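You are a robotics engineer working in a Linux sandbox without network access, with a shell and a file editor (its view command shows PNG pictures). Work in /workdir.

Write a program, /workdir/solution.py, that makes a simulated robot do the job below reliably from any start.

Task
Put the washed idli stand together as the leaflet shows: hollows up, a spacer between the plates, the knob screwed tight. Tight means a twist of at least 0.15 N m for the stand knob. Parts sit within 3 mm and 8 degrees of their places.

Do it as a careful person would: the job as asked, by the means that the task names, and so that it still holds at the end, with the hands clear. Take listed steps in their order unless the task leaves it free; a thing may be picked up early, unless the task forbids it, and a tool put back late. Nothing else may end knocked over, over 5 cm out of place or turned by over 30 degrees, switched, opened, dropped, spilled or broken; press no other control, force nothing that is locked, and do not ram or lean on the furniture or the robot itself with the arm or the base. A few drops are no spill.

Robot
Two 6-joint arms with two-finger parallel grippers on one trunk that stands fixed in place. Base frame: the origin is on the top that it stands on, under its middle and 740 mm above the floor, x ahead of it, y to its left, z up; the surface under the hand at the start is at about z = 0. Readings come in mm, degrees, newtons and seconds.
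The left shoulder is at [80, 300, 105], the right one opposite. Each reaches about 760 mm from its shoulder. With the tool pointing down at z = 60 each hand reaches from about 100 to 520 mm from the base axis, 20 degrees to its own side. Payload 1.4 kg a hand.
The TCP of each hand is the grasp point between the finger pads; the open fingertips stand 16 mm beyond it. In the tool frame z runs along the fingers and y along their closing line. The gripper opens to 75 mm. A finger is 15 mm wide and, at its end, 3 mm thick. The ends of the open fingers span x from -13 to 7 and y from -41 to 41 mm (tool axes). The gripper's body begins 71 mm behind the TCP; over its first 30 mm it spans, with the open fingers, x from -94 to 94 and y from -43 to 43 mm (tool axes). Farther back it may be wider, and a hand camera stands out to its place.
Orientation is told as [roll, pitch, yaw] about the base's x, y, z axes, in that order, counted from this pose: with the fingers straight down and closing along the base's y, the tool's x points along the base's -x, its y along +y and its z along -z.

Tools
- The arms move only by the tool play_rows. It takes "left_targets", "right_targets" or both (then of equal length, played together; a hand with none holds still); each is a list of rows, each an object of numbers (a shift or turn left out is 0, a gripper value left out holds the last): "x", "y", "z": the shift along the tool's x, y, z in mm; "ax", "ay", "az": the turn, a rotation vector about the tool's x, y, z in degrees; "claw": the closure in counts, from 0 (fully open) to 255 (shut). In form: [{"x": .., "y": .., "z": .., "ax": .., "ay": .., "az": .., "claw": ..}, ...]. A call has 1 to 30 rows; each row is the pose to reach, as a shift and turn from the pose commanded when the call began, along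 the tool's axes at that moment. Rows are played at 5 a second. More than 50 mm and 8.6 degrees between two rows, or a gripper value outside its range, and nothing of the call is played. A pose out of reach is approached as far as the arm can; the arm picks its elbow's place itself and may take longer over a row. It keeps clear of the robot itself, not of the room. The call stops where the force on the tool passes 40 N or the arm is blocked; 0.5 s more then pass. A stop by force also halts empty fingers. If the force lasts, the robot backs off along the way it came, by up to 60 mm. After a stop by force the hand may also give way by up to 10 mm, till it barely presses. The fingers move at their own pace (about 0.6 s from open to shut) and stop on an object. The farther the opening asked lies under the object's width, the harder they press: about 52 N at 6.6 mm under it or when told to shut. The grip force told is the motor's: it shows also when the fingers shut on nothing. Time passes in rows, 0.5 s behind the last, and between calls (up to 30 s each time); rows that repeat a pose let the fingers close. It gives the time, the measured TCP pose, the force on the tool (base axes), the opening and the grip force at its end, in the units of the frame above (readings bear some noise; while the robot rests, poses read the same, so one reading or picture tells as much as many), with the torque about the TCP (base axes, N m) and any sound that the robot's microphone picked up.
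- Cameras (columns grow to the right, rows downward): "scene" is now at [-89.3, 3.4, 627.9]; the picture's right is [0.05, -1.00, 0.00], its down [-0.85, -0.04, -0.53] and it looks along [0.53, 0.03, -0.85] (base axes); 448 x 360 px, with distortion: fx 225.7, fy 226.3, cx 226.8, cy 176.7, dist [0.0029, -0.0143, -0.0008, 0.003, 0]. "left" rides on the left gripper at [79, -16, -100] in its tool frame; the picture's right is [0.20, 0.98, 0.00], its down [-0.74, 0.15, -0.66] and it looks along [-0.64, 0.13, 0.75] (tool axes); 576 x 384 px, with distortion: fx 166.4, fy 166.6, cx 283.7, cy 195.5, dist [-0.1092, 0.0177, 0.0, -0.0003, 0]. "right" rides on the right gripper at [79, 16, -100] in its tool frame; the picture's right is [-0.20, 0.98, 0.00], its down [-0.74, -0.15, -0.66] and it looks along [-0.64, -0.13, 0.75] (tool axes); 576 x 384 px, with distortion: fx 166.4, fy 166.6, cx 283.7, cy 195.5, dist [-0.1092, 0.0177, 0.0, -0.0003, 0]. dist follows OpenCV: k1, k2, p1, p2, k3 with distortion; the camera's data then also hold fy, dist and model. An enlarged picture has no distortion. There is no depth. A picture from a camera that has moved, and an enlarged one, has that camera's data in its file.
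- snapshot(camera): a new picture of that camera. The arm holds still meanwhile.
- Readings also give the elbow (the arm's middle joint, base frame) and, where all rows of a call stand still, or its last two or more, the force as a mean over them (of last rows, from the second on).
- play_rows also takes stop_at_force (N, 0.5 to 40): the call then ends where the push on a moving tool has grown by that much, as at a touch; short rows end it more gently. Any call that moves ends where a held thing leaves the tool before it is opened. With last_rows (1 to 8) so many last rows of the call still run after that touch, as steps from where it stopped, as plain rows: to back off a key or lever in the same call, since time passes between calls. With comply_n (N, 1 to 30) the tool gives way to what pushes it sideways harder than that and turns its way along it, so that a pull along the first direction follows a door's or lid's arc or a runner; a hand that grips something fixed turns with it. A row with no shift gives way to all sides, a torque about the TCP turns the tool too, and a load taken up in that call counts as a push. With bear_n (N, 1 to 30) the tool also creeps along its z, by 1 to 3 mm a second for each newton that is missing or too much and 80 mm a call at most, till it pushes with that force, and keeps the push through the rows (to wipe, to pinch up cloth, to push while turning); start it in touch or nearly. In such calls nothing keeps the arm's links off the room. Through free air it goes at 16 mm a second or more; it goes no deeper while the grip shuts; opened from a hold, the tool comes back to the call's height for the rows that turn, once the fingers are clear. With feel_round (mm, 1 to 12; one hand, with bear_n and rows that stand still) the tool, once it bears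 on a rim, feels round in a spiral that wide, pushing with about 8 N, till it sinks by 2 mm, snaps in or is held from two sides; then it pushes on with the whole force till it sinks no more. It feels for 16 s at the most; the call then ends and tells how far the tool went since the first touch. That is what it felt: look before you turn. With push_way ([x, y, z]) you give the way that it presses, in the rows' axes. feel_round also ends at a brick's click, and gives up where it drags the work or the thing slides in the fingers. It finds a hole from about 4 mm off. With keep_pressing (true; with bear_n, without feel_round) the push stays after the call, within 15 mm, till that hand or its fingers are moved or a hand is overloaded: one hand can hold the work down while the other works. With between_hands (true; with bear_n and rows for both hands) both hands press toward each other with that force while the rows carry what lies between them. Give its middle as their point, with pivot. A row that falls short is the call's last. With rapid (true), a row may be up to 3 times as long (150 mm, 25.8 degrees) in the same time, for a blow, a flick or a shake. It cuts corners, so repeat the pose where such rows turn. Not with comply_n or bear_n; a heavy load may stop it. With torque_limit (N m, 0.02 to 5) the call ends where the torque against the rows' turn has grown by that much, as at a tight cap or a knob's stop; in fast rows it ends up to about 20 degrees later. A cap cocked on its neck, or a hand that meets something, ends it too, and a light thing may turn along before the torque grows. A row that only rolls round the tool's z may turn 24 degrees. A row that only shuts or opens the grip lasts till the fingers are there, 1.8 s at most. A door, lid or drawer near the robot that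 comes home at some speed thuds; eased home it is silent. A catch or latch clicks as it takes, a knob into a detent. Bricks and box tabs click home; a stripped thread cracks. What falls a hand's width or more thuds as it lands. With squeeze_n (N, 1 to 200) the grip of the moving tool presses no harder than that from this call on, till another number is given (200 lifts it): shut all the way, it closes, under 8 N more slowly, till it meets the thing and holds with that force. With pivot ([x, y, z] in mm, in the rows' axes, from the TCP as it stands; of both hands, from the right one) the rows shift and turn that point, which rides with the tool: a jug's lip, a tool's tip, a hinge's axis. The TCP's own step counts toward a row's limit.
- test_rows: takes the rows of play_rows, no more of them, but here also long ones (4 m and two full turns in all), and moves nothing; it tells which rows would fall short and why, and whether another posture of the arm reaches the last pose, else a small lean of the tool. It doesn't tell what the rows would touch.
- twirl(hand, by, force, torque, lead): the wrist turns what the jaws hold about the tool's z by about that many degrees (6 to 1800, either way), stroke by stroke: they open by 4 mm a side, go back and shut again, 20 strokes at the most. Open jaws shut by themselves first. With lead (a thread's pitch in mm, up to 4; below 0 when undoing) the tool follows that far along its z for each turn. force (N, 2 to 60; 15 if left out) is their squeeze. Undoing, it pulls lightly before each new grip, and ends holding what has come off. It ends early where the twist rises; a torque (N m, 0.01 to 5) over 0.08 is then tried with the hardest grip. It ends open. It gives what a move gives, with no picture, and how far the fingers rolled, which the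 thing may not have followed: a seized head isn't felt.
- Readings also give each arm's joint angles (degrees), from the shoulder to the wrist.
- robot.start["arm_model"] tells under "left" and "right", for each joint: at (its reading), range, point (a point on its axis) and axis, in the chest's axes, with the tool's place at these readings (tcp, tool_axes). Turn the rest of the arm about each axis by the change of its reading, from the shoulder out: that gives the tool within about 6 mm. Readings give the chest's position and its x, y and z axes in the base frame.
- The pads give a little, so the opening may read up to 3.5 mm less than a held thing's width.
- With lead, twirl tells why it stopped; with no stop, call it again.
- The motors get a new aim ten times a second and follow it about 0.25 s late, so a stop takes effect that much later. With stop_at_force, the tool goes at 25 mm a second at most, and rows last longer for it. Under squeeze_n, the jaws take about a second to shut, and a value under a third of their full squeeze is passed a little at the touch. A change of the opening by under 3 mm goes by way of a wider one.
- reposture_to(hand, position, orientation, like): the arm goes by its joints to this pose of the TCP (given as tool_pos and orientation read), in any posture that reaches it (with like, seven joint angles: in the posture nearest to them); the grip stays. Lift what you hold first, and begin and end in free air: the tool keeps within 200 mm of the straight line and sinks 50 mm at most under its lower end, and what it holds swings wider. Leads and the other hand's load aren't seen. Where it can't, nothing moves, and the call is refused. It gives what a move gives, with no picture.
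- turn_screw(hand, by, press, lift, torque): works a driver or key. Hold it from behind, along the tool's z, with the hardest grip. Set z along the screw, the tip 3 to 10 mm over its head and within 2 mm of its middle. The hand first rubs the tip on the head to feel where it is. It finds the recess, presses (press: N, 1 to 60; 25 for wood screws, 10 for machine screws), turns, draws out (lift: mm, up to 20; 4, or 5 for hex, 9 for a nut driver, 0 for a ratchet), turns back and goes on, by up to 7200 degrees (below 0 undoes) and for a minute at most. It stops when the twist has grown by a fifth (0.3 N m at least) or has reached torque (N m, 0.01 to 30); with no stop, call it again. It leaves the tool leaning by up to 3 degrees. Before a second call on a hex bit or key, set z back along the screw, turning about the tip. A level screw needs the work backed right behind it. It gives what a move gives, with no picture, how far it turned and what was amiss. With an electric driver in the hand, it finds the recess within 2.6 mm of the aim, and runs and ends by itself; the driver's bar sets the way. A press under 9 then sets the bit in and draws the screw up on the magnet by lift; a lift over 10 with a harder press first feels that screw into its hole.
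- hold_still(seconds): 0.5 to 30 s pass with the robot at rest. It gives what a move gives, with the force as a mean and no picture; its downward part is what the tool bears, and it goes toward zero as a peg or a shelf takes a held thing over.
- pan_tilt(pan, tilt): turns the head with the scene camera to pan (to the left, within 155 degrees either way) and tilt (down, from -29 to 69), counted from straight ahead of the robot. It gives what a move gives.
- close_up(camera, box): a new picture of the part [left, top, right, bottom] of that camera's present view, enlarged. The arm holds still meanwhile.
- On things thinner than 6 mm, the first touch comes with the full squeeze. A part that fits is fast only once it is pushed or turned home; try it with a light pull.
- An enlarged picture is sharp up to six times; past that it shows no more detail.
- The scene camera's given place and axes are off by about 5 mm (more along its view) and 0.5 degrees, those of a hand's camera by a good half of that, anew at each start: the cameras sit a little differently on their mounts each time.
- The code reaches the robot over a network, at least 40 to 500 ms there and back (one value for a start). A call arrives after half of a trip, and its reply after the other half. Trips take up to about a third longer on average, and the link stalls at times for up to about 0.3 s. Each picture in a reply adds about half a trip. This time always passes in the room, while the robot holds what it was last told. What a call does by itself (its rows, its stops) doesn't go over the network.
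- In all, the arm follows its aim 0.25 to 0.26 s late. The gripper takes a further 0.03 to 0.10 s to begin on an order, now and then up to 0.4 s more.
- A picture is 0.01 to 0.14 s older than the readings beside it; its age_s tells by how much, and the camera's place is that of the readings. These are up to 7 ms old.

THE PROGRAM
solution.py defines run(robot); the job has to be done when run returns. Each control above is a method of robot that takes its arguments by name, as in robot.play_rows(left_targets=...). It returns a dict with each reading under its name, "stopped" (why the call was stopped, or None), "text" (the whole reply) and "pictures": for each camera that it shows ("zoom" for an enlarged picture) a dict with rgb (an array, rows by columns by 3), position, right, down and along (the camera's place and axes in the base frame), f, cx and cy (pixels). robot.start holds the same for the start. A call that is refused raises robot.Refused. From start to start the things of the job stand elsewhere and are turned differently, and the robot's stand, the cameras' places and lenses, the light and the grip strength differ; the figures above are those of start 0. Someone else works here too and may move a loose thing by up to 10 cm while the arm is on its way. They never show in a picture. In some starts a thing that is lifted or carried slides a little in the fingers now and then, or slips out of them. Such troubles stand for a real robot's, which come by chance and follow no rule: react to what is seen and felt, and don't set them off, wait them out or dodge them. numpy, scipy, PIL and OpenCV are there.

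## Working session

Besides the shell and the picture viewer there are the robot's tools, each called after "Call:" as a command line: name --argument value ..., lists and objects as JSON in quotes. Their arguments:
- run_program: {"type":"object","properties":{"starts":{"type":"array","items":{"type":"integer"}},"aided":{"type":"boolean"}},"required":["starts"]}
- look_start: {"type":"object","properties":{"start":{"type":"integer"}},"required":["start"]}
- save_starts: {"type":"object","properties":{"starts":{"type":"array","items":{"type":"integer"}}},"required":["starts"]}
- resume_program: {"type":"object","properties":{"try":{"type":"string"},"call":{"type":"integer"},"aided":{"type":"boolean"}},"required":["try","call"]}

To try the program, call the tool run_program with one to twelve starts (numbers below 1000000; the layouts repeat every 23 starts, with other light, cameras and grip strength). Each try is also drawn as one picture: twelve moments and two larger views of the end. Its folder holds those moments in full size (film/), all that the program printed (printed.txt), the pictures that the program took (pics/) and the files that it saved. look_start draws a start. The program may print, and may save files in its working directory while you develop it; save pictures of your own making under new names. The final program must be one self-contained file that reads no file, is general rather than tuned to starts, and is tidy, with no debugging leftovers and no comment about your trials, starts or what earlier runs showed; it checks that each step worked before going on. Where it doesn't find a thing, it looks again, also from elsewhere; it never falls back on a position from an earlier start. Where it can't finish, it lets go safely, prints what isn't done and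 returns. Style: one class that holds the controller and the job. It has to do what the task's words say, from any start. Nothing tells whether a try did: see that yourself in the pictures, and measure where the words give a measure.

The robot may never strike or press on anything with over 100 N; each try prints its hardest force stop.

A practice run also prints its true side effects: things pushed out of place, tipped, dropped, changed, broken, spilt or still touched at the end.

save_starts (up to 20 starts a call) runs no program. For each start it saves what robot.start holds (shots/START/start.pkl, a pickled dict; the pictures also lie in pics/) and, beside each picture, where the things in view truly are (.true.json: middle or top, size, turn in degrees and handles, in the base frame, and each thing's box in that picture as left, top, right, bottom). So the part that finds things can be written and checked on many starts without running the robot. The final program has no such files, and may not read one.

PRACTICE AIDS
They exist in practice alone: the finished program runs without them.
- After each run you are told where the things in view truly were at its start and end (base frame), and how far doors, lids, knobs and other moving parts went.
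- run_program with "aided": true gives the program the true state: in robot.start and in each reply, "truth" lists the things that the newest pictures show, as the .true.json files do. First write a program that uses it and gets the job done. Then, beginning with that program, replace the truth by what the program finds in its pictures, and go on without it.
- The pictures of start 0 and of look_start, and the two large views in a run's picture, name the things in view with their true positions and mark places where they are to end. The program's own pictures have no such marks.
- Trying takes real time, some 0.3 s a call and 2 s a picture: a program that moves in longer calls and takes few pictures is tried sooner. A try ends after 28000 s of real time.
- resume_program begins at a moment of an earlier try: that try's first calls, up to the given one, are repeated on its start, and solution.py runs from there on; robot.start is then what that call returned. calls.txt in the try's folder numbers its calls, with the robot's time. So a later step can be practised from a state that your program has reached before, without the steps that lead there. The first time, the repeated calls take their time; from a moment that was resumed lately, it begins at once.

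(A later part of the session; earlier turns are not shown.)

View /workdir/v/scenes0.png

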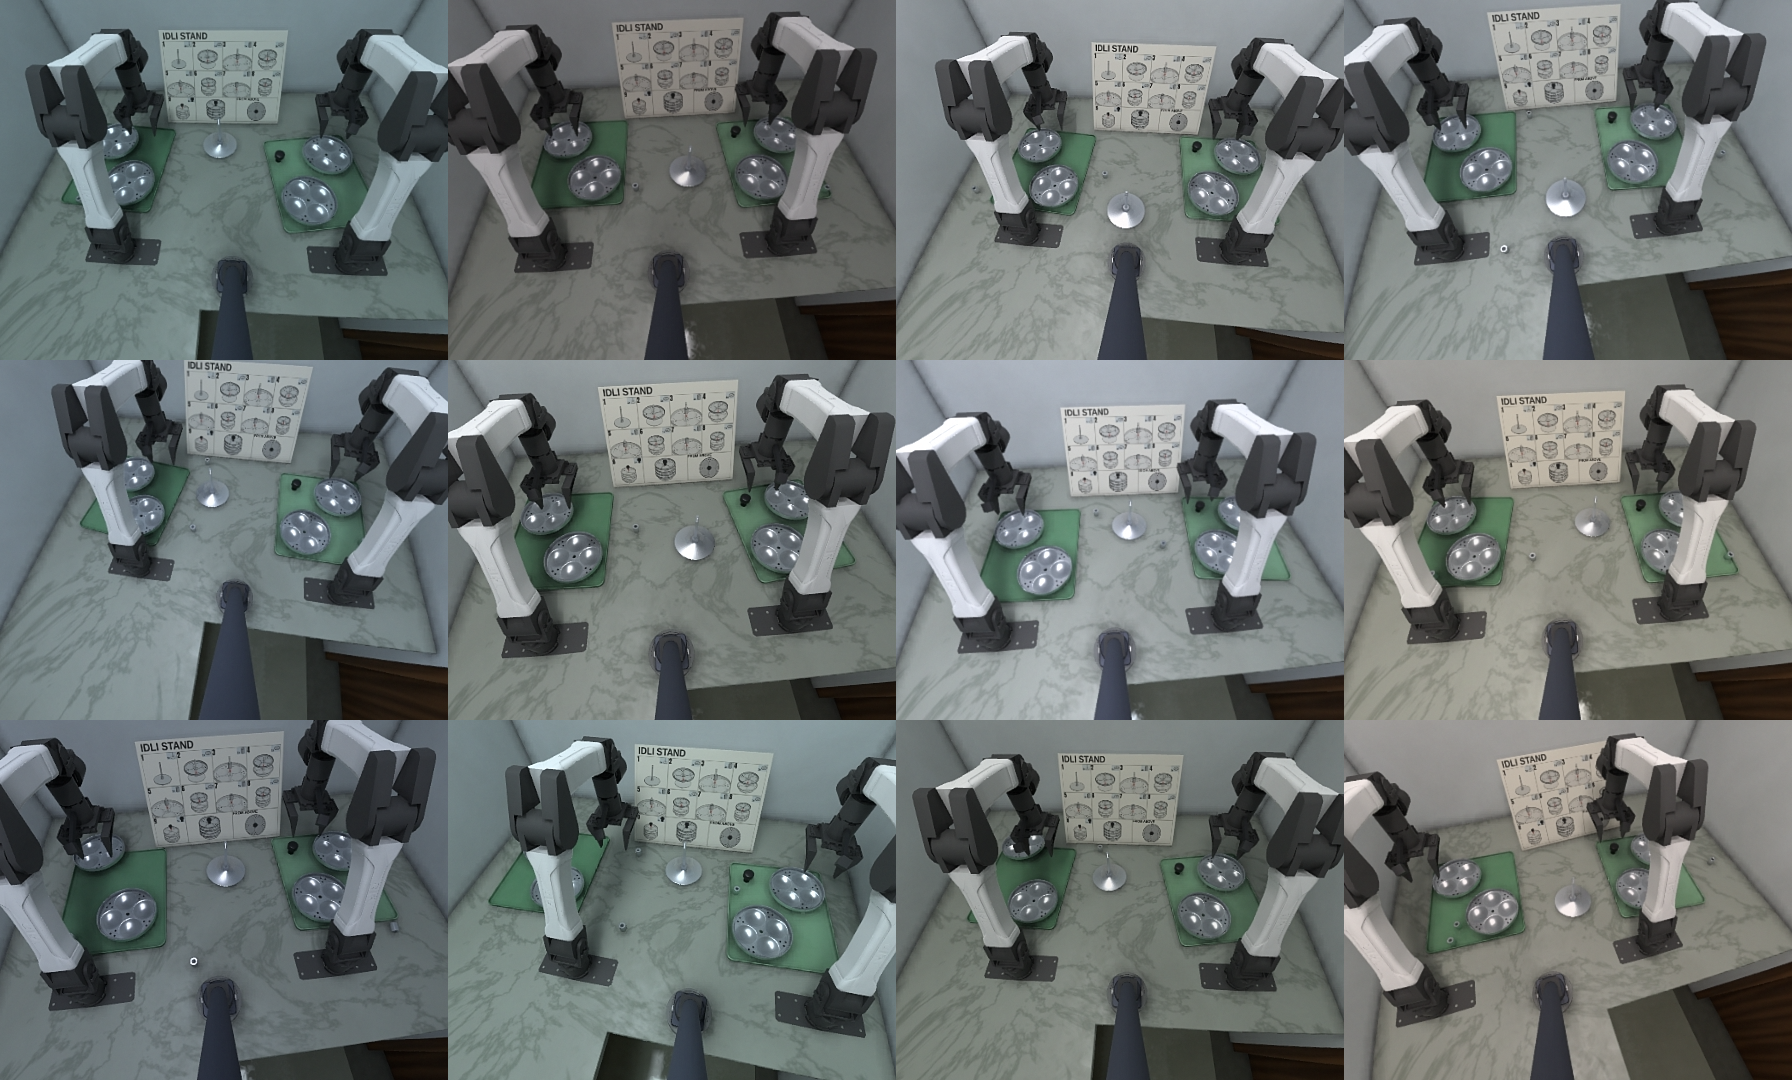

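View /workdir/v/scenes1.png

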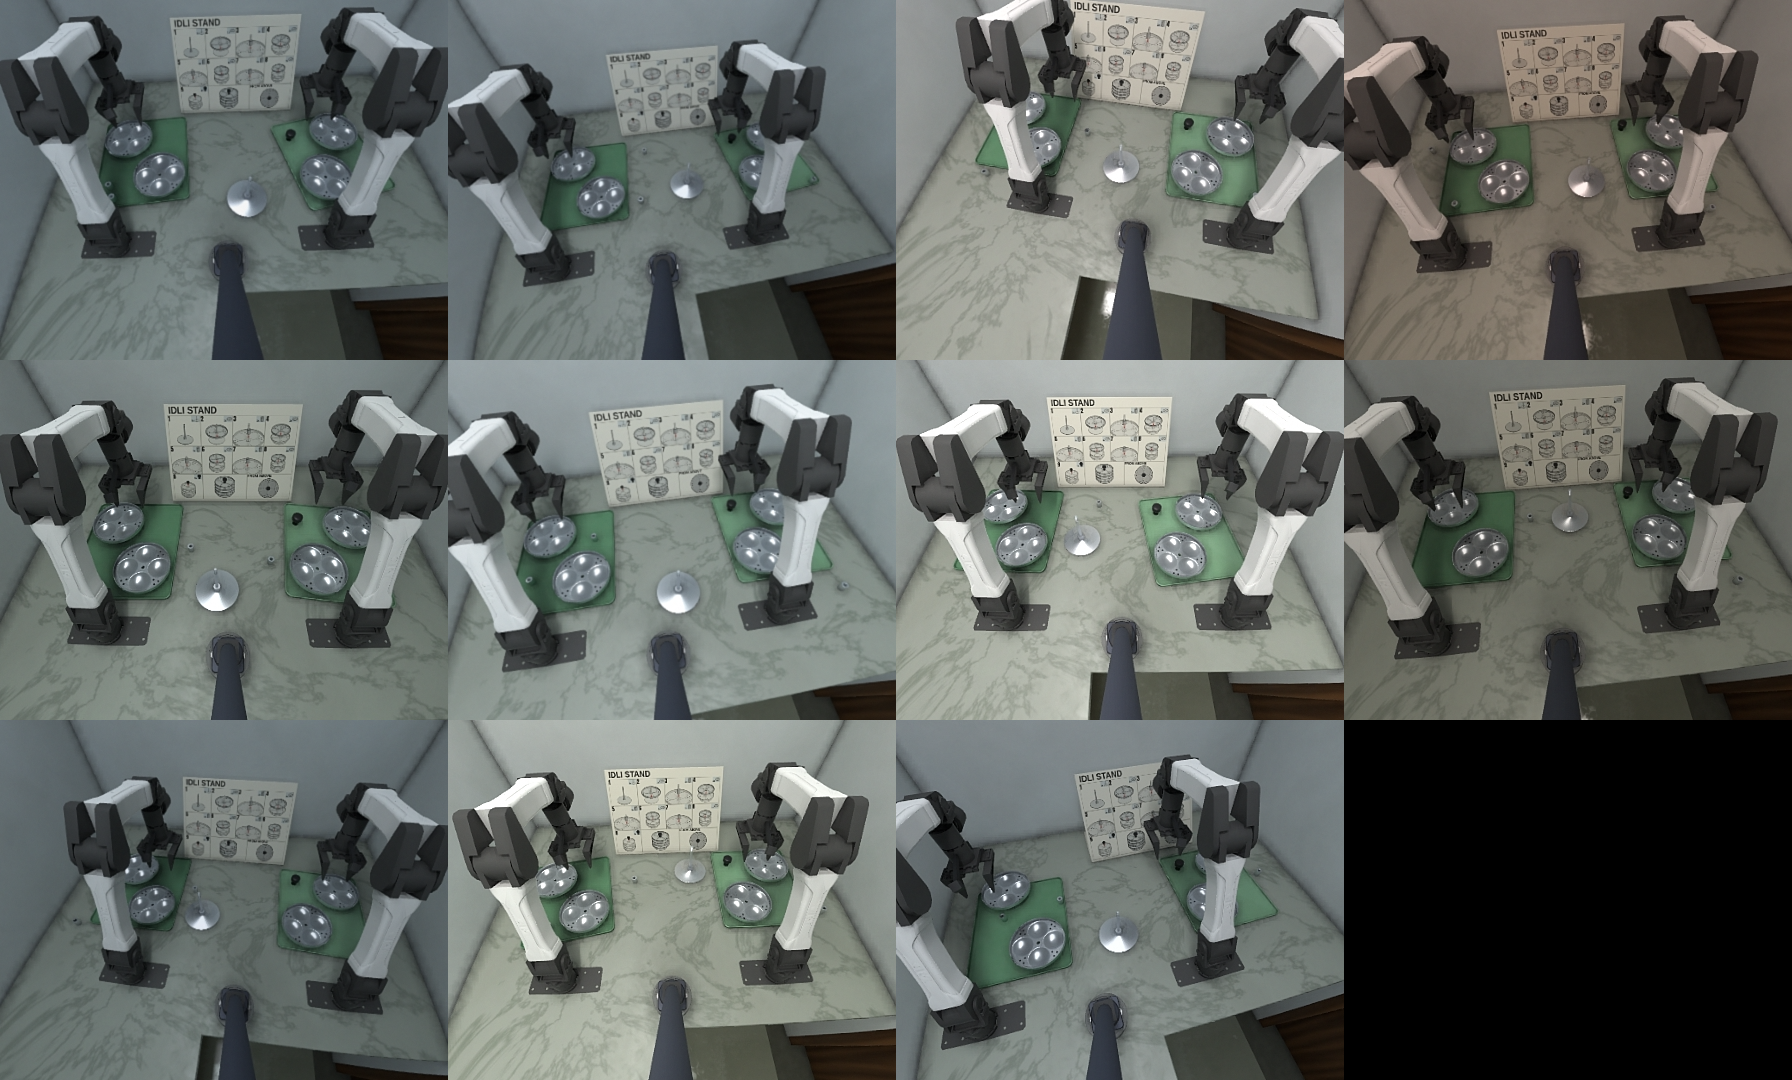

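```bash
cd /workdir; ls runs/004_start0 runs/004_start0/pics; cat runs/004_start0/calls.txt; head -c 3000 runs/004_start0/printed.txt; python3 -c "
from PIL import Image
import glob
fs=sorted(glob.glob('runs/004_start0/pics/*zoom*.png'))
for f in fs: print(f,Image.open(f).size)
M=Image.new('RGB',(448*2,360*2))
for i,f in enumerate(fs[1:5]): M.paste(Image.open(f),(448*(i%2),360*(i//2)))
M.resize((1792,1440),Image.LANCZOS).save('v/leaf.png')
M=Image.new('RGB',(576*3,384*3))
for i,f in enumerate(fs[5:]): M.paste(Image.open(f),(576*(i%3),384*(i//3)))
M.save('v/z.png')
"
```

```text
runs/004_start0:
calls.txt
film
film.png
pics
printed.txt
solution.py

runs/004_start0/pics:
000_left.json
000_left.png
000_right.json
000_right.png
000_scene.json
000_scene.png
001_zoom.json
001_zoom.png
002_zoom.json
002_zoom.png
003_zoom.json
003_zoom.png
004_zoom.json
004_zoom.png
005_zoom.json
005_zoom.png
006_zoom.json
006_zoom.png
007_zoom.json
007_zoom.png
008_zoom.json
008_zoom.png
009_zoom.json
009_zoom.png
010_zoom.json
010_zoom.png
011_zoom.json
011_zoom.png
012_zoom.json
012_zoom.png
013_zoom.json
013_zoom.png
1 0.1 s close_up
2 0.1 s close_up
3 0.2 s close_up
4 0.3 s close_up
5 0.4 s close_up
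6 0.4 s close_up
7 0.5 s close_up
8 0.6 s close_up
9 0.7 s close_up
10 0.7 s close_up
11 0.8 s close_up
12 0.9 s close_up
13 1.0 s close_up
14 2.3 s pan_tilt
15 3.3 s play_rows
2.98 times; it has an f, cx and cy of its own
{'position': array([-89.3,   3.4, 627.9]), 'right': array([ 0.0483, -0.9988,  0.    ]), 'down': array([-0.8473, -0.0409, -0.5295]), 'along': array([ 0.5289,  0.0256, -0.8483]), 'f': 671.6, 'cx': 230.8, 'cy': 474.2, 'age_s': 0.106, 'rgb': (358, 448, 3)}
2.87 times; it has an f, cx and cy of its own
{'position': array([ 322.7, -280.2,  222.3]), 'right': array([ 0.2043,  0.9789, -0.0049]), 'down': array([ 0.7598, -0.1554,  0.6314]), 'along': array([ 0.6173, -0.1328, -0.7755]), 'f': 477.7, 'cx': 266.2, 'cy': 399.8, 'age_s': 0.085, 'rgb': (384, 576, 3)}
time: 2.3
left_tool_pos: [399.0, 296.7, 112.9]
left_orientation: [-0.2, 0.7, 0.1]
left_ft_force: [0.1, -0.7, 0.1]
left_torque: [-0.02, 0.01, 0.0]
left_opening: 74.9
left_grasp_force: 0.1
left_joint angles: [0.4, 25.5, 0.0, 76.1, 79.0, 89.8, 0.5]
left_elbow: [196.8, 299.7, 343.2]
right_tool_pos: [398.3, -296.8, 120.0]
right_orientation: [0.2, 1.8, -0.1]
right_ft_force: [0.1, -0.8, 0.3]
right_torque: [-0.02, 0.0, -0.01]
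right_opening: 75.1
right_grasp_force: 0.1
right_joint angles: [0.4, 26.6, 0.0, 73.1, 82.1, 89.8, 0.4]
right_elbow: [198.6, -298.4, 342.9]
chest position: [-0.2, 0.1, 104.9]
chest axes: [[1.0, 0.0, 0.0], [0.0, 1.0, 0.0], [0.0, 0.0, 1.0]]
head pan, tilt: [5.1, 35.0] dict_keys([])
time: 3.3
left_tool_pos: [399.4, 296.8, 150.8]
left_orientation: [-0.3, -0.1, 0.2]
left_ft_force: [3.1, 0.4, 0.9]
left_torque: [0.02, -0.04, 0.03]
left_opening: 74.9
left_grasp_force: 0.1
left_joint angles: [0.3, 25.9, 0.0, 66.8, 87.2, 89.7, 0.5]
left_elbow: [193.1, 297.7, 344.4]
right_tool_pos: [398.3, -296.9, 120.0]
right_orientation: [0.2, 1.8, -0.1]
right_ft_force: [-0.7, 0.0, 0.3]
right_torque: [0.01, -0.04, 0.02]
right_opening: 75.1
right_grasp_force: 0.1
right_joint angles: [0.4, 26.6, 0.0, 73.1, 82.1, 89.7, 0.4]
right_elbow: [198.6, -298.4, 342.9]
left joints allow a turn about the tool's z of: [0.0, 0.0]
chest position: [-0.2, 0.1, 104.9]
chest axes: [[1.0, 0.0, 0.0], [0.0, 1.0, 0.0], [0.0, 0.0, 1.0]]
head pan, tilt: [5.1, 35.0] dict_keys([])
dict_keys(['stopped', 'text', 'time', 'left_tool_pos', 'left_orientation', 'left_ft_force', 'left_torque', 'left_opening', 'left_grasp_force', 'left_joint angles', 'left_elbow', 'right_tool_pos', 'right_orientation', 'right_ft_force', 'right_torque', 'right_opening', 'right_grasp_force', 'right_joint angles', 'right_elbow', "left joints allow a turn about the tool's z of", 'chest position', 'chest axes', 'head pan, tilt', 'truth', 'pictures'])
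['Refused', '__class__', '__delattr__', '__dict__', '__dir__', '__doc__', '__eq__', '__firstlineno__', '__format__', '__ge__', '__getattr__', '__getattribute__', '__getstate__', '__gt__', '__hash__', '__init__', '__init_subclass__', '__le__', '__lt__', '__module__', '__ne__', '__new__', '__reduce__', '__reduce_ex__', '__repr__', '__setattr__', '__sizeof__', '__static_attributes__', '__str__', '__subclasshook__', '__weakref__', '_answer', '_n', 'start']
runs/004_start0/pics/001_zoom.png (448, 358)
runs/004_start0/pics/002_zoom.png (448, 358)
runs/004_start0/pics/003_zoom.png (448, 358)
runs/004_start0/pics/004_zoom.png (448, 358)
runs/004_start0/pics/005_zoom.png (448, 358)
runs/004_start0/pics/006_zoom.png (448, 358)
runs/004_start0/pics/007_zoom.png (448, 358)
runs/004_start0/pics/008_zoom.png (576, 384)
runs/004_start0/pics/009_zoom.png (576, 384)
runs/004_start0/pics/010_zoom.png (576, 384)
runs/004_start0/pics/011_zoom.png (576, 384)
runs/004_start0/pics/012_zoom.png (576, 384)
runs/004_start0/pics/013_zoom.png (576, 384)
```

View /workdir/v/leaf.png

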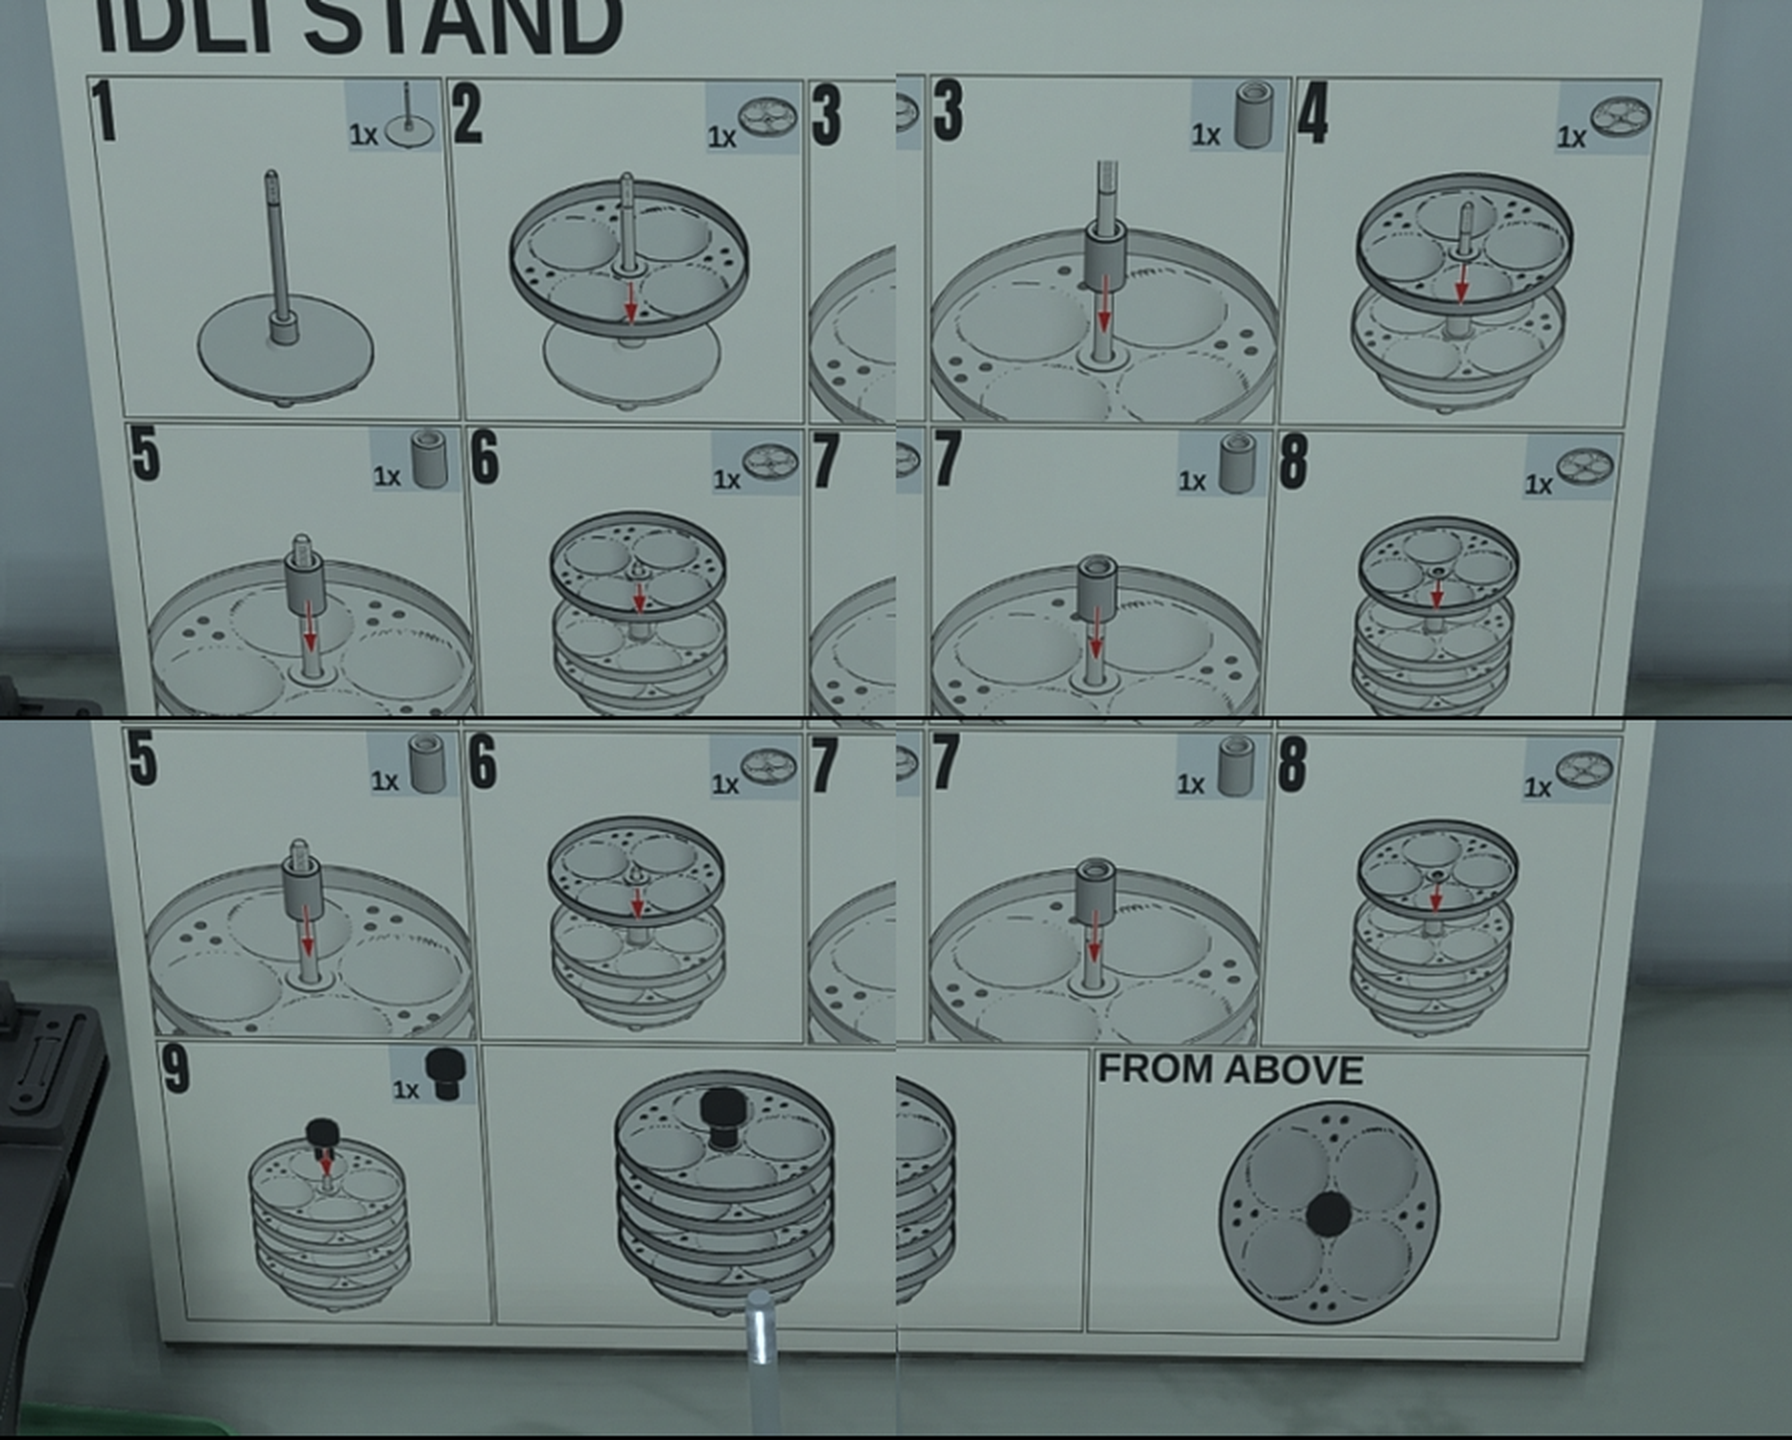

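View /workdir/v/z.png

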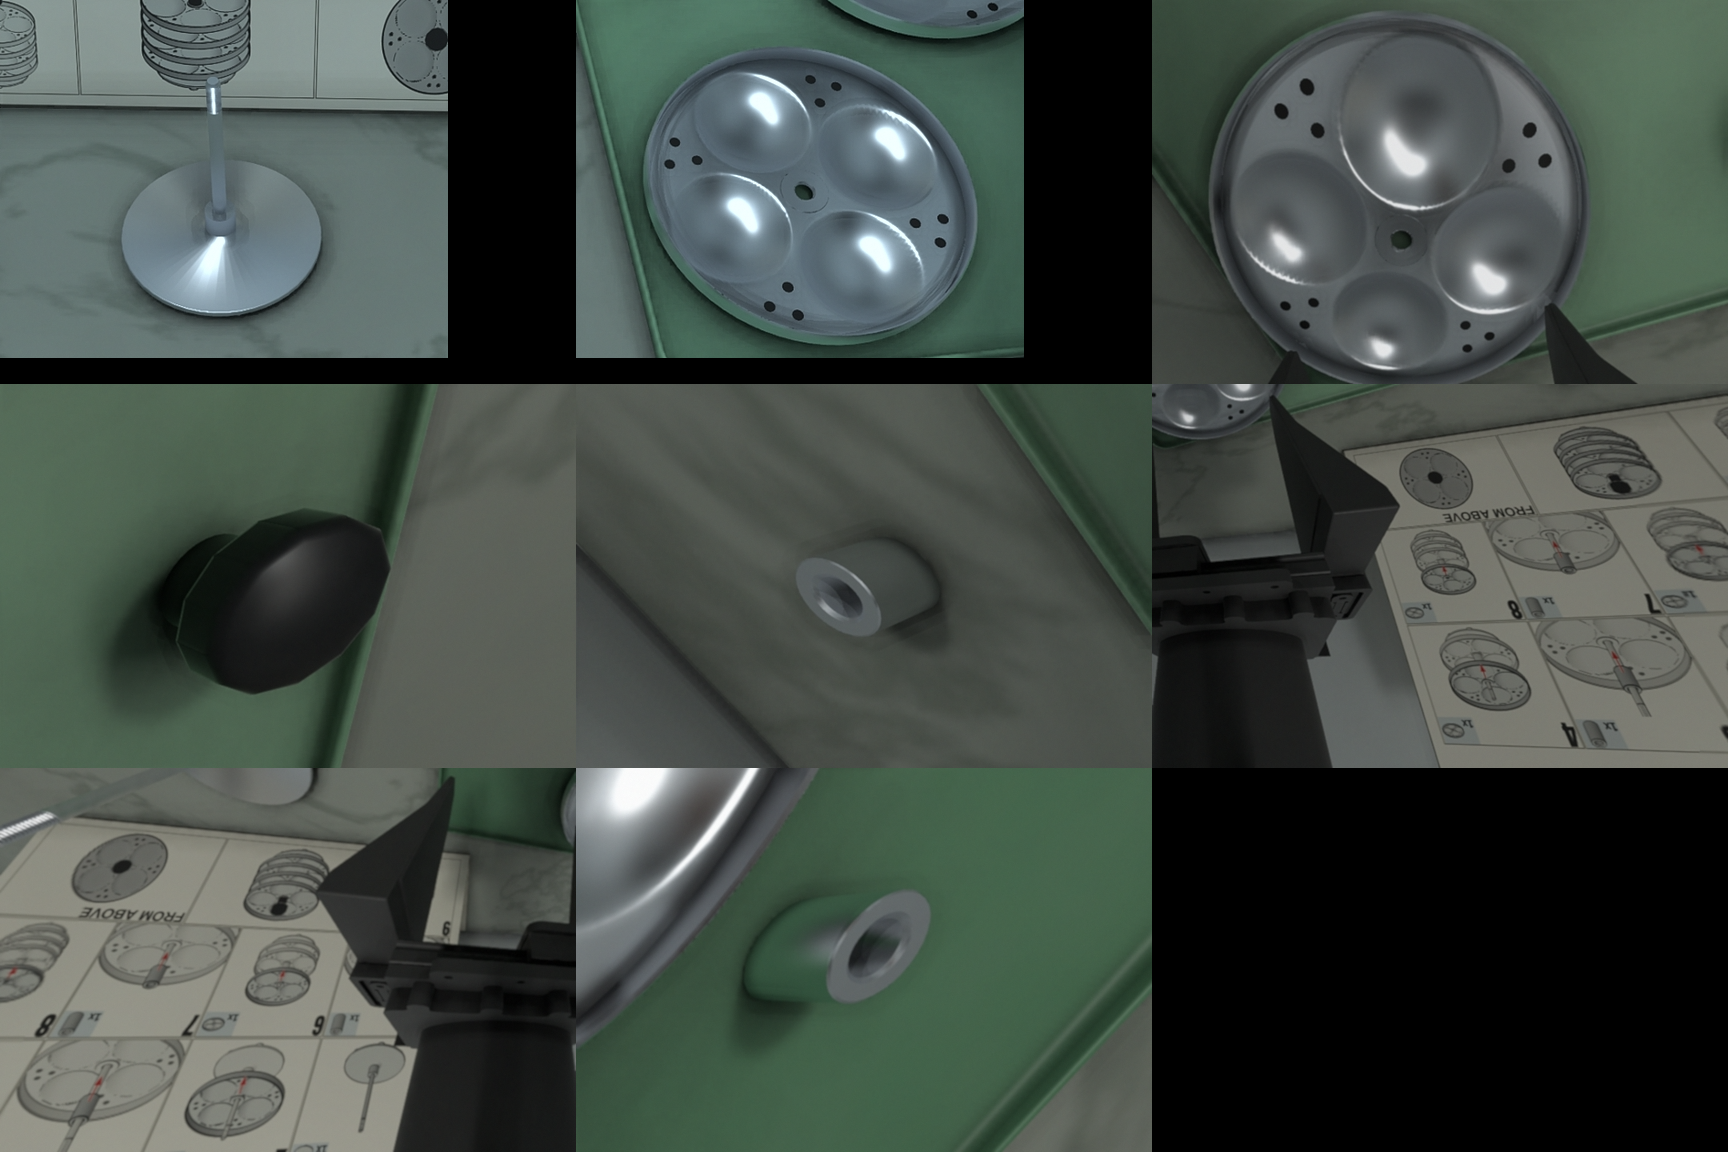

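```bash
cd /workdir; mkdir -p src; cat > src/kin.py <<'E'
import numpy as np
from scipy.spatial.transform import Rotation as Rot
R0=np.diag([-1.,1,-1])
def rv(v): return Rot.from_rotvec(np.radians(v)).as_matrix()
def vr(R): return np.degrees(Rot.from_matrix(R).as_rotvec())
def pose(p,R):
    T=np.eye(4); T[:3,:3]=R; T[:3,3]=p; return T
def inv(T): return pose(-T[:3,:3].T@T[:3,3],T[:3,:3].T)
def rpy(o): return Rot.from_euler('xyz',o,degrees=True).as_matrix()@R0
def torpy(R): return Rot.from_matrix(R@R0.T).as_euler('xyz',degrees=True)
def read_pose(r,h): return pose(r[h+'_tool_pos'],rpy(r[h+'_orientation']))
J=[0,1,3,4,5,6]
class Arm:
    def __init__(s,start,h):
        m=start['arm_model'][h]; c=np.array([0,0,105.])
        s.at=np.array(m['at'])[J]; s.lim=np.array(m['range'])[J]
        s.pt=np.array(m['point'])[J]+c; s.ax=np.array(m['axis'])[J]; s.ax/=np.linalg.norm(s.ax,axis=1)[:,None]
        s.T0=pose(np.array(m['tcp'])+c,Rot.from_matrix(np.array(m['tool_axes']).T).as_matrix())
    def fk(s,q,jac=False):
        T=np.eye(4); A=[];P=[]
        Rs=Rot.from_rotvec(s.ax*np.radians(q-s.at)[:,None]).as_matrix()
        for i in range(6):
            A.append(T[:3,:3]@s.ax[i]); P.append(T[:3,:3]@s.pt[i]+T[:3,3])
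            T=T@pose(s.pt[i]-Rs[i]@s.pt[i],Rs[i])
        T=T@s.T0
        if not jac: return T
        A=np.array(A);P=np.array(P)
        return T,np.vstack([np.cross(A,T[:3,3]-P).T*np.pi/180,A.T]),P
    def ik(s,T,q=None):
        q=s.at.copy() if q is None else np.array(q,float)
        for i in range(60):
            F,Jm,_=s.fk(q,True)
            e=np.r_[T[:3,3]-F[:3,3],vr(T[:3,:3]@F[:3,:3].T)]
            if np.abs(e).max()<1e-3: return q
            d=np.linalg.solve(Jm.T@Jm+1e-3*np.eye(6),Jm.T@e); q=q+d*min(1,20/np.abs(d).max())
        return None
    def margin(s,q): return -99 if q is None else np.minimum(q-s.lim[:,0],s.lim[:,1]-q).min()
E
python3 -c "
import sys; sys.path.insert(0,'src')
from kin import *
import pickle
st=pickle.load(open('shots/0/start.pkl','rb'))
a=Arm(st,'left')
for s in range(0,23,4):
    t=pickle.load(open(f'shots/{s}/start.pkl','rb'));b=Arm(t,'left'); print(np.round(a.fk(b.at)[:3,3]-b.T0[:3,3],2), b.T0[:3,3]-t['left_tool_pos'])
print(a.ik(pose([400,300,120],R0)))
for tilt in (0,5,10,15,20,25,30):
    out=[]
    for r in range(100,620,40):
        zs=[z for z in range(0,400,4) if a.margin(a.ik(pose([60+r,300,z],rpy([0,-tilt,0]))))>0]
        out.append(f'{r}:{max(zs) if zs else -1}')
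    print(tilt,*out)
"
cat > exp1.py <<'E'
import pickle,time
def run(robot):
    log=[]
    def rec(tag,r):
        log.append((tag,{k:v for k,v in r.items() if k!='pictures'})); return r
    t0=time.time()
    r=robot.test_rows(left_targets=[{'z':-20},{'z':-100},{'x':-200}]); print(r)
    h='left'
    def show(tag,r):
        rec(tag,r)
        print(tag,r['time'],r[h+'_tool_pos'],r[h+'_orientation'],r[h+'_joint angles'],r[h+'_ft_force'],r[h+'_torque'],r['stopped'])
    for h in ('left','right'):
        for ax,d in (('y',20),('x',20),('z',20),('az',8),('ax',5),('ay',5)):
            for sg in (1,-1,-1,1):
                show((ax,sg*d),robot.play_rows(**{h+'_targets':[{ax:sg*d*k/3} for k in (1,2,3)]}))
    h='left'
    show('hold',robot.hold_still(seconds=2))
    show('rep',robot.reposture_to(hand='left',position=[330,200,120],orientation=[0,-15,-20]))
    show('hold',robot.hold_still(seconds=2))
    for ax,d in (('y',1),('x',1),('z',1)):
        for sg in [1]*8+[-1]*16+[1]*8:
            show((ax,sg*d),robot.play_rows(left_targets=[{ax:sg*d}]))
    pickle.dump(log,open('log.pkl','wb'))
    print('real',time.time()-t0)
E
cat src/kin.py exp1.py > solution.py
```

```text
[0. 0. 0.] [ 0.1  0.  -0.2]
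[ 0.   -0.03 -0.04] [ 0.  -0.1  0. ]
[-0.07 -0.05 -0.05] [0.  0.1 0.1]
[-0.05 -0.12 -0.05] [0.2 0.  0.1]
[-0.01 -0.07  0.05] [-0.1  0.  -0.1]
[-0.01 -0.07 -0.02] [-0.1 -0.1  0.2]
[-9.69554092e-03  2.51787150e+01  7.48622078e+01  7.99574232e+01
  8.99972089e+01 -8.64728270e-03]
0 100:148 140:164 180:176 220:180 260:176 300:168 340:152 380:128 420:88 460:32 500:-1 540:-1 580:-1
5 100:156 140:176 180:188 220:196 260:196 300:188 340:176 380:156 420:124 460:76 500:-1 540:-1 580:-1
10 100:168 140:192 180:208 220:216 260:216 300:212 340:200 380:184 420:156 460:116 500:44 540:-1 580:-1
15 100:180 140:204 180:224 220:232 260:236 300:236 340:228 380:212 420:188 460:152 500:92 540:-1 580:-1
20 100:192 140:220 180:240 220:252 260:260 300:256 340:252 380:236 420:216 460:184 500:132 540:56 580:-1
25 100:208 140:240 180:260 220:272 260:280 300:280 340:276 380:264 420:244 460:216 500:168 540:104 580:0
30 100:224 140:260 180:280 220:296 260:304 300:304 340:300 380:288 420:272 460:244 500:200 540:148 580:68
```

Call:
run_program --starts '[0]' --aided true

```text
start 0: the program ran to its end; ended at 135 s after 148 calls; force stops 0; side effects: none; picture: runs/005_start0/film.png
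truly, at the start (base frame, mm): idli stand foot middle [442.0, 57.0, 65.0], turned 14.0 degrees; idli plate middle [267.0, 335.0, 16.0], turned -95.0 degrees; spacer sleeve middle [200.0, 470.0, 16.0], turned 94.0 degrees; idli plate middle [227.0, -221.0, 16.0], turned -62.0 degrees; spacer sleeve middle [330.0, -467.0, 12.0], turned -88.0 degrees; idli plate middle [435.0, 431.0, 16.0], turned -55.0 degrees; spacer sleeve middle [291.0, 447.0, 16.0], turned 28.0 degrees; idli plate middle [401.0, -306.0, 16.0], turned -22.0 degrees; stand knob middle [382.0, -145.0, 24.0], turned 138.0 degrees; light green tray middle [314.0, -264.0, 6.0], turned -82.0 degrees; green tray middle [351.0, 383.0, 6.0], turned -95.0 degrees; leaflet middle [646.0, 55.0, 133.0], turned -89.0 degrees
truly, at the end (base frame, mm): idli stand foot middle [442.0, 57.0, 65.0], turned 14.0 degrees; idli plate middle [267.0, 335.0, 16.0], turned -95.0 degrees; idli plate middle [227.0, -221.0, 16.0], turned -62.0 degrees; spacer sleeve middle [330.0, -467.0, 12.0], turned -88.0 degrees; idli plate middle [435.0, 431.0, 16.0], turned -55.0 degrees; spacer sleeve middle [291.0, 447.0, 16.0], turned 28.0 degrees; idli plate middle [401.0, -306.0, 16.0], turned -22.0 degrees; stand knob middle [382.0, -145.0, 24.0], turned 138.0 degrees; light green tray middle [314.0, -264.0, 6.0], turned -82.0 degrees; green tray middle [351.0, 383.0, 6.0], turned -95.0 degrees; leaflet middle [646.0, 55.0, 133.0], turned -89.0 degrees
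[-0.5, 0.3, -0.4] [-0.02, -0.01, 0.03] None
('z', -1) 123.2 [330.2, 200.2, 116.9] [-0.2, -14.8, -20.0] [20.2, -0.7, 0.0, 106.4, 59.4, 89.9, 0.2] [-2.1, 0.5, -2.1] [-0.02, -0.04, 0.0] None
('z', -1) 124.0 [329.4, 199.4, 118.1] [-0.1, -14.8, -20.1] [20.3, -0.7, 0.0, 106.2, 59.7, 90.0, 0.2] [-1.6, 0.3, -1.7] [-0.01, 0.01, -0.04] None
('z', -1) 124.7 [330.0, 200.4, 118.1] [-0.1, -14.8, -20.0] [20.2, -0.7, 0.0, 106.2, 59.7, 89.9, 0.2] [0.5, -1.0, -1.2] [0.0, -0.03, -0.01] None
('z', -1) 125.5 [328.7, 200.2, 119.0] [-0.1, -14.8, -20.1] [20.3, -0.9, 0.0, 106.1, 60.0, 89.9, 0.2] [0.0, 0.0, -1.0] [-0.02, -0.03, 0.02] None
('z', -1) 126.2 [329.1, 200.5, 120.4] [-0.1, -14.8, -20.1] [20.2, -0.9, 0.0, 105.9, 60.2, 89.9, 0.2] [0.2, -0.4, -0.4] [-0.02, -0.01, -0.03] None
('z', -1) 127.0 [329.3, 200.4, 122.0] [-0.1, -14.9, -20.1] [20.2, -0.9, 0.0, 105.5, 60.5, 89.9, 0.2] [0.2, -0.4, -1.1] [-0.01, -0.04, -0.01] None
('z', -1) 127.8 [328.3, 200.3, 123.0] [-0.1, -14.9, -20.1] [20.3, -1.1, 0.0, 105.4, 60.8, 89.9, 0.2] [0.7, -0.5, -1.2] [0.0, -0.02, 0.01] None
('z', -1) 128.5 [328.5, 200.4, 124.2] [-0.1, -14.8, -20.1] [20.3, -1.1, 0.0, 105.1, 61.1, 89.9, 0.2] [-0.4, -0.8, -1.0] [-0.01, 0.01, -0.01] None
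('z', -1) 129.3 [327.1, 200.6, 125.1] [-0.1, -14.7, -20.1] [20.3, -1.2, 0.0, 105.1, 61.4, 89.9, 0.2] [0.5, 0.2, -0.5] [0.0, -0.03, -0.01] None
('z', 1) 130.0 [327.5, 200.9, 125.2] [-0.1, -14.8, -20.1] [20.2, -1.2, 0.0, 105.0, 61.4, 89.9, 0.2] [0.8, 0.2, -0.5] [-0.05, 0.04, 0.01] None
('z', 1) 130.8 [327.6, 201.1, 125.1] [-0.1, -14.8, -20.0] [20.2, -1.2, 0.0, 105.0, 61.4, 89.9, 0.2] [-0.1, 0.4, 0.7] [-0.01, -0.01, 0.01] None
('z', 1) 131.6 [328.0, 200.5, 125.0] [-0.1, -14.9, -20.1] [20.3, -1.2, 0.0, 105.1, 61.2, 89.9, 0.2] [0.0, 1.4, 0.7] [0.0, 0.01, 0.03] None
('z', 1) 132.3 [328.5, 200.6, 124.7] [-0.1, -15.0, -20.0] [20.2, -1.2, 0.0, 105.1, 61.1, 89.9, 0.2] [0.2, -0.1, -0.4] [-0.02, 0.01, 0.03] None
('z', 1) 133.1 [329.0, 200.1, 124.0] [-0.1, -15.2, -20.1] [20.3, -1.2, 0.0, 105.3, 60.7, 89.9, 0.2] [-0.4, -0.6, 0.7] [0.01, 0.05, 0.0] None
('z', 1) 133.8 [328.8, 200.5, 122.8] [-0.1, -15.1, -20.0] [20.2, -1.2, 0.0, 105.6, 60.6, 89.9, 0.2] [-0.8, 0.1, -0.8] [0.02, 0.02, 0.04] None
('z', 1) 134.6 [328.9, 200.8, 122.8] [-0.1, -15.1, -20.0] [20.2, -1.2, 0.0, 105.6, 60.6, 89.9, 0.2] [-0.4, -0.6, 0.8] [0.0, 0.04, -0.03] None
('z', 1) 135.3 [329.3, 200.9, 122.3] [-0.1, -15.1, -20.0] [20.1, -1.2, 0.0, 105.7, 60.3, 89.9, 0.1] [0.2, 0.1, 0.2] [0.03, 0.01, 0.01] None
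real 84.36138534545898
```

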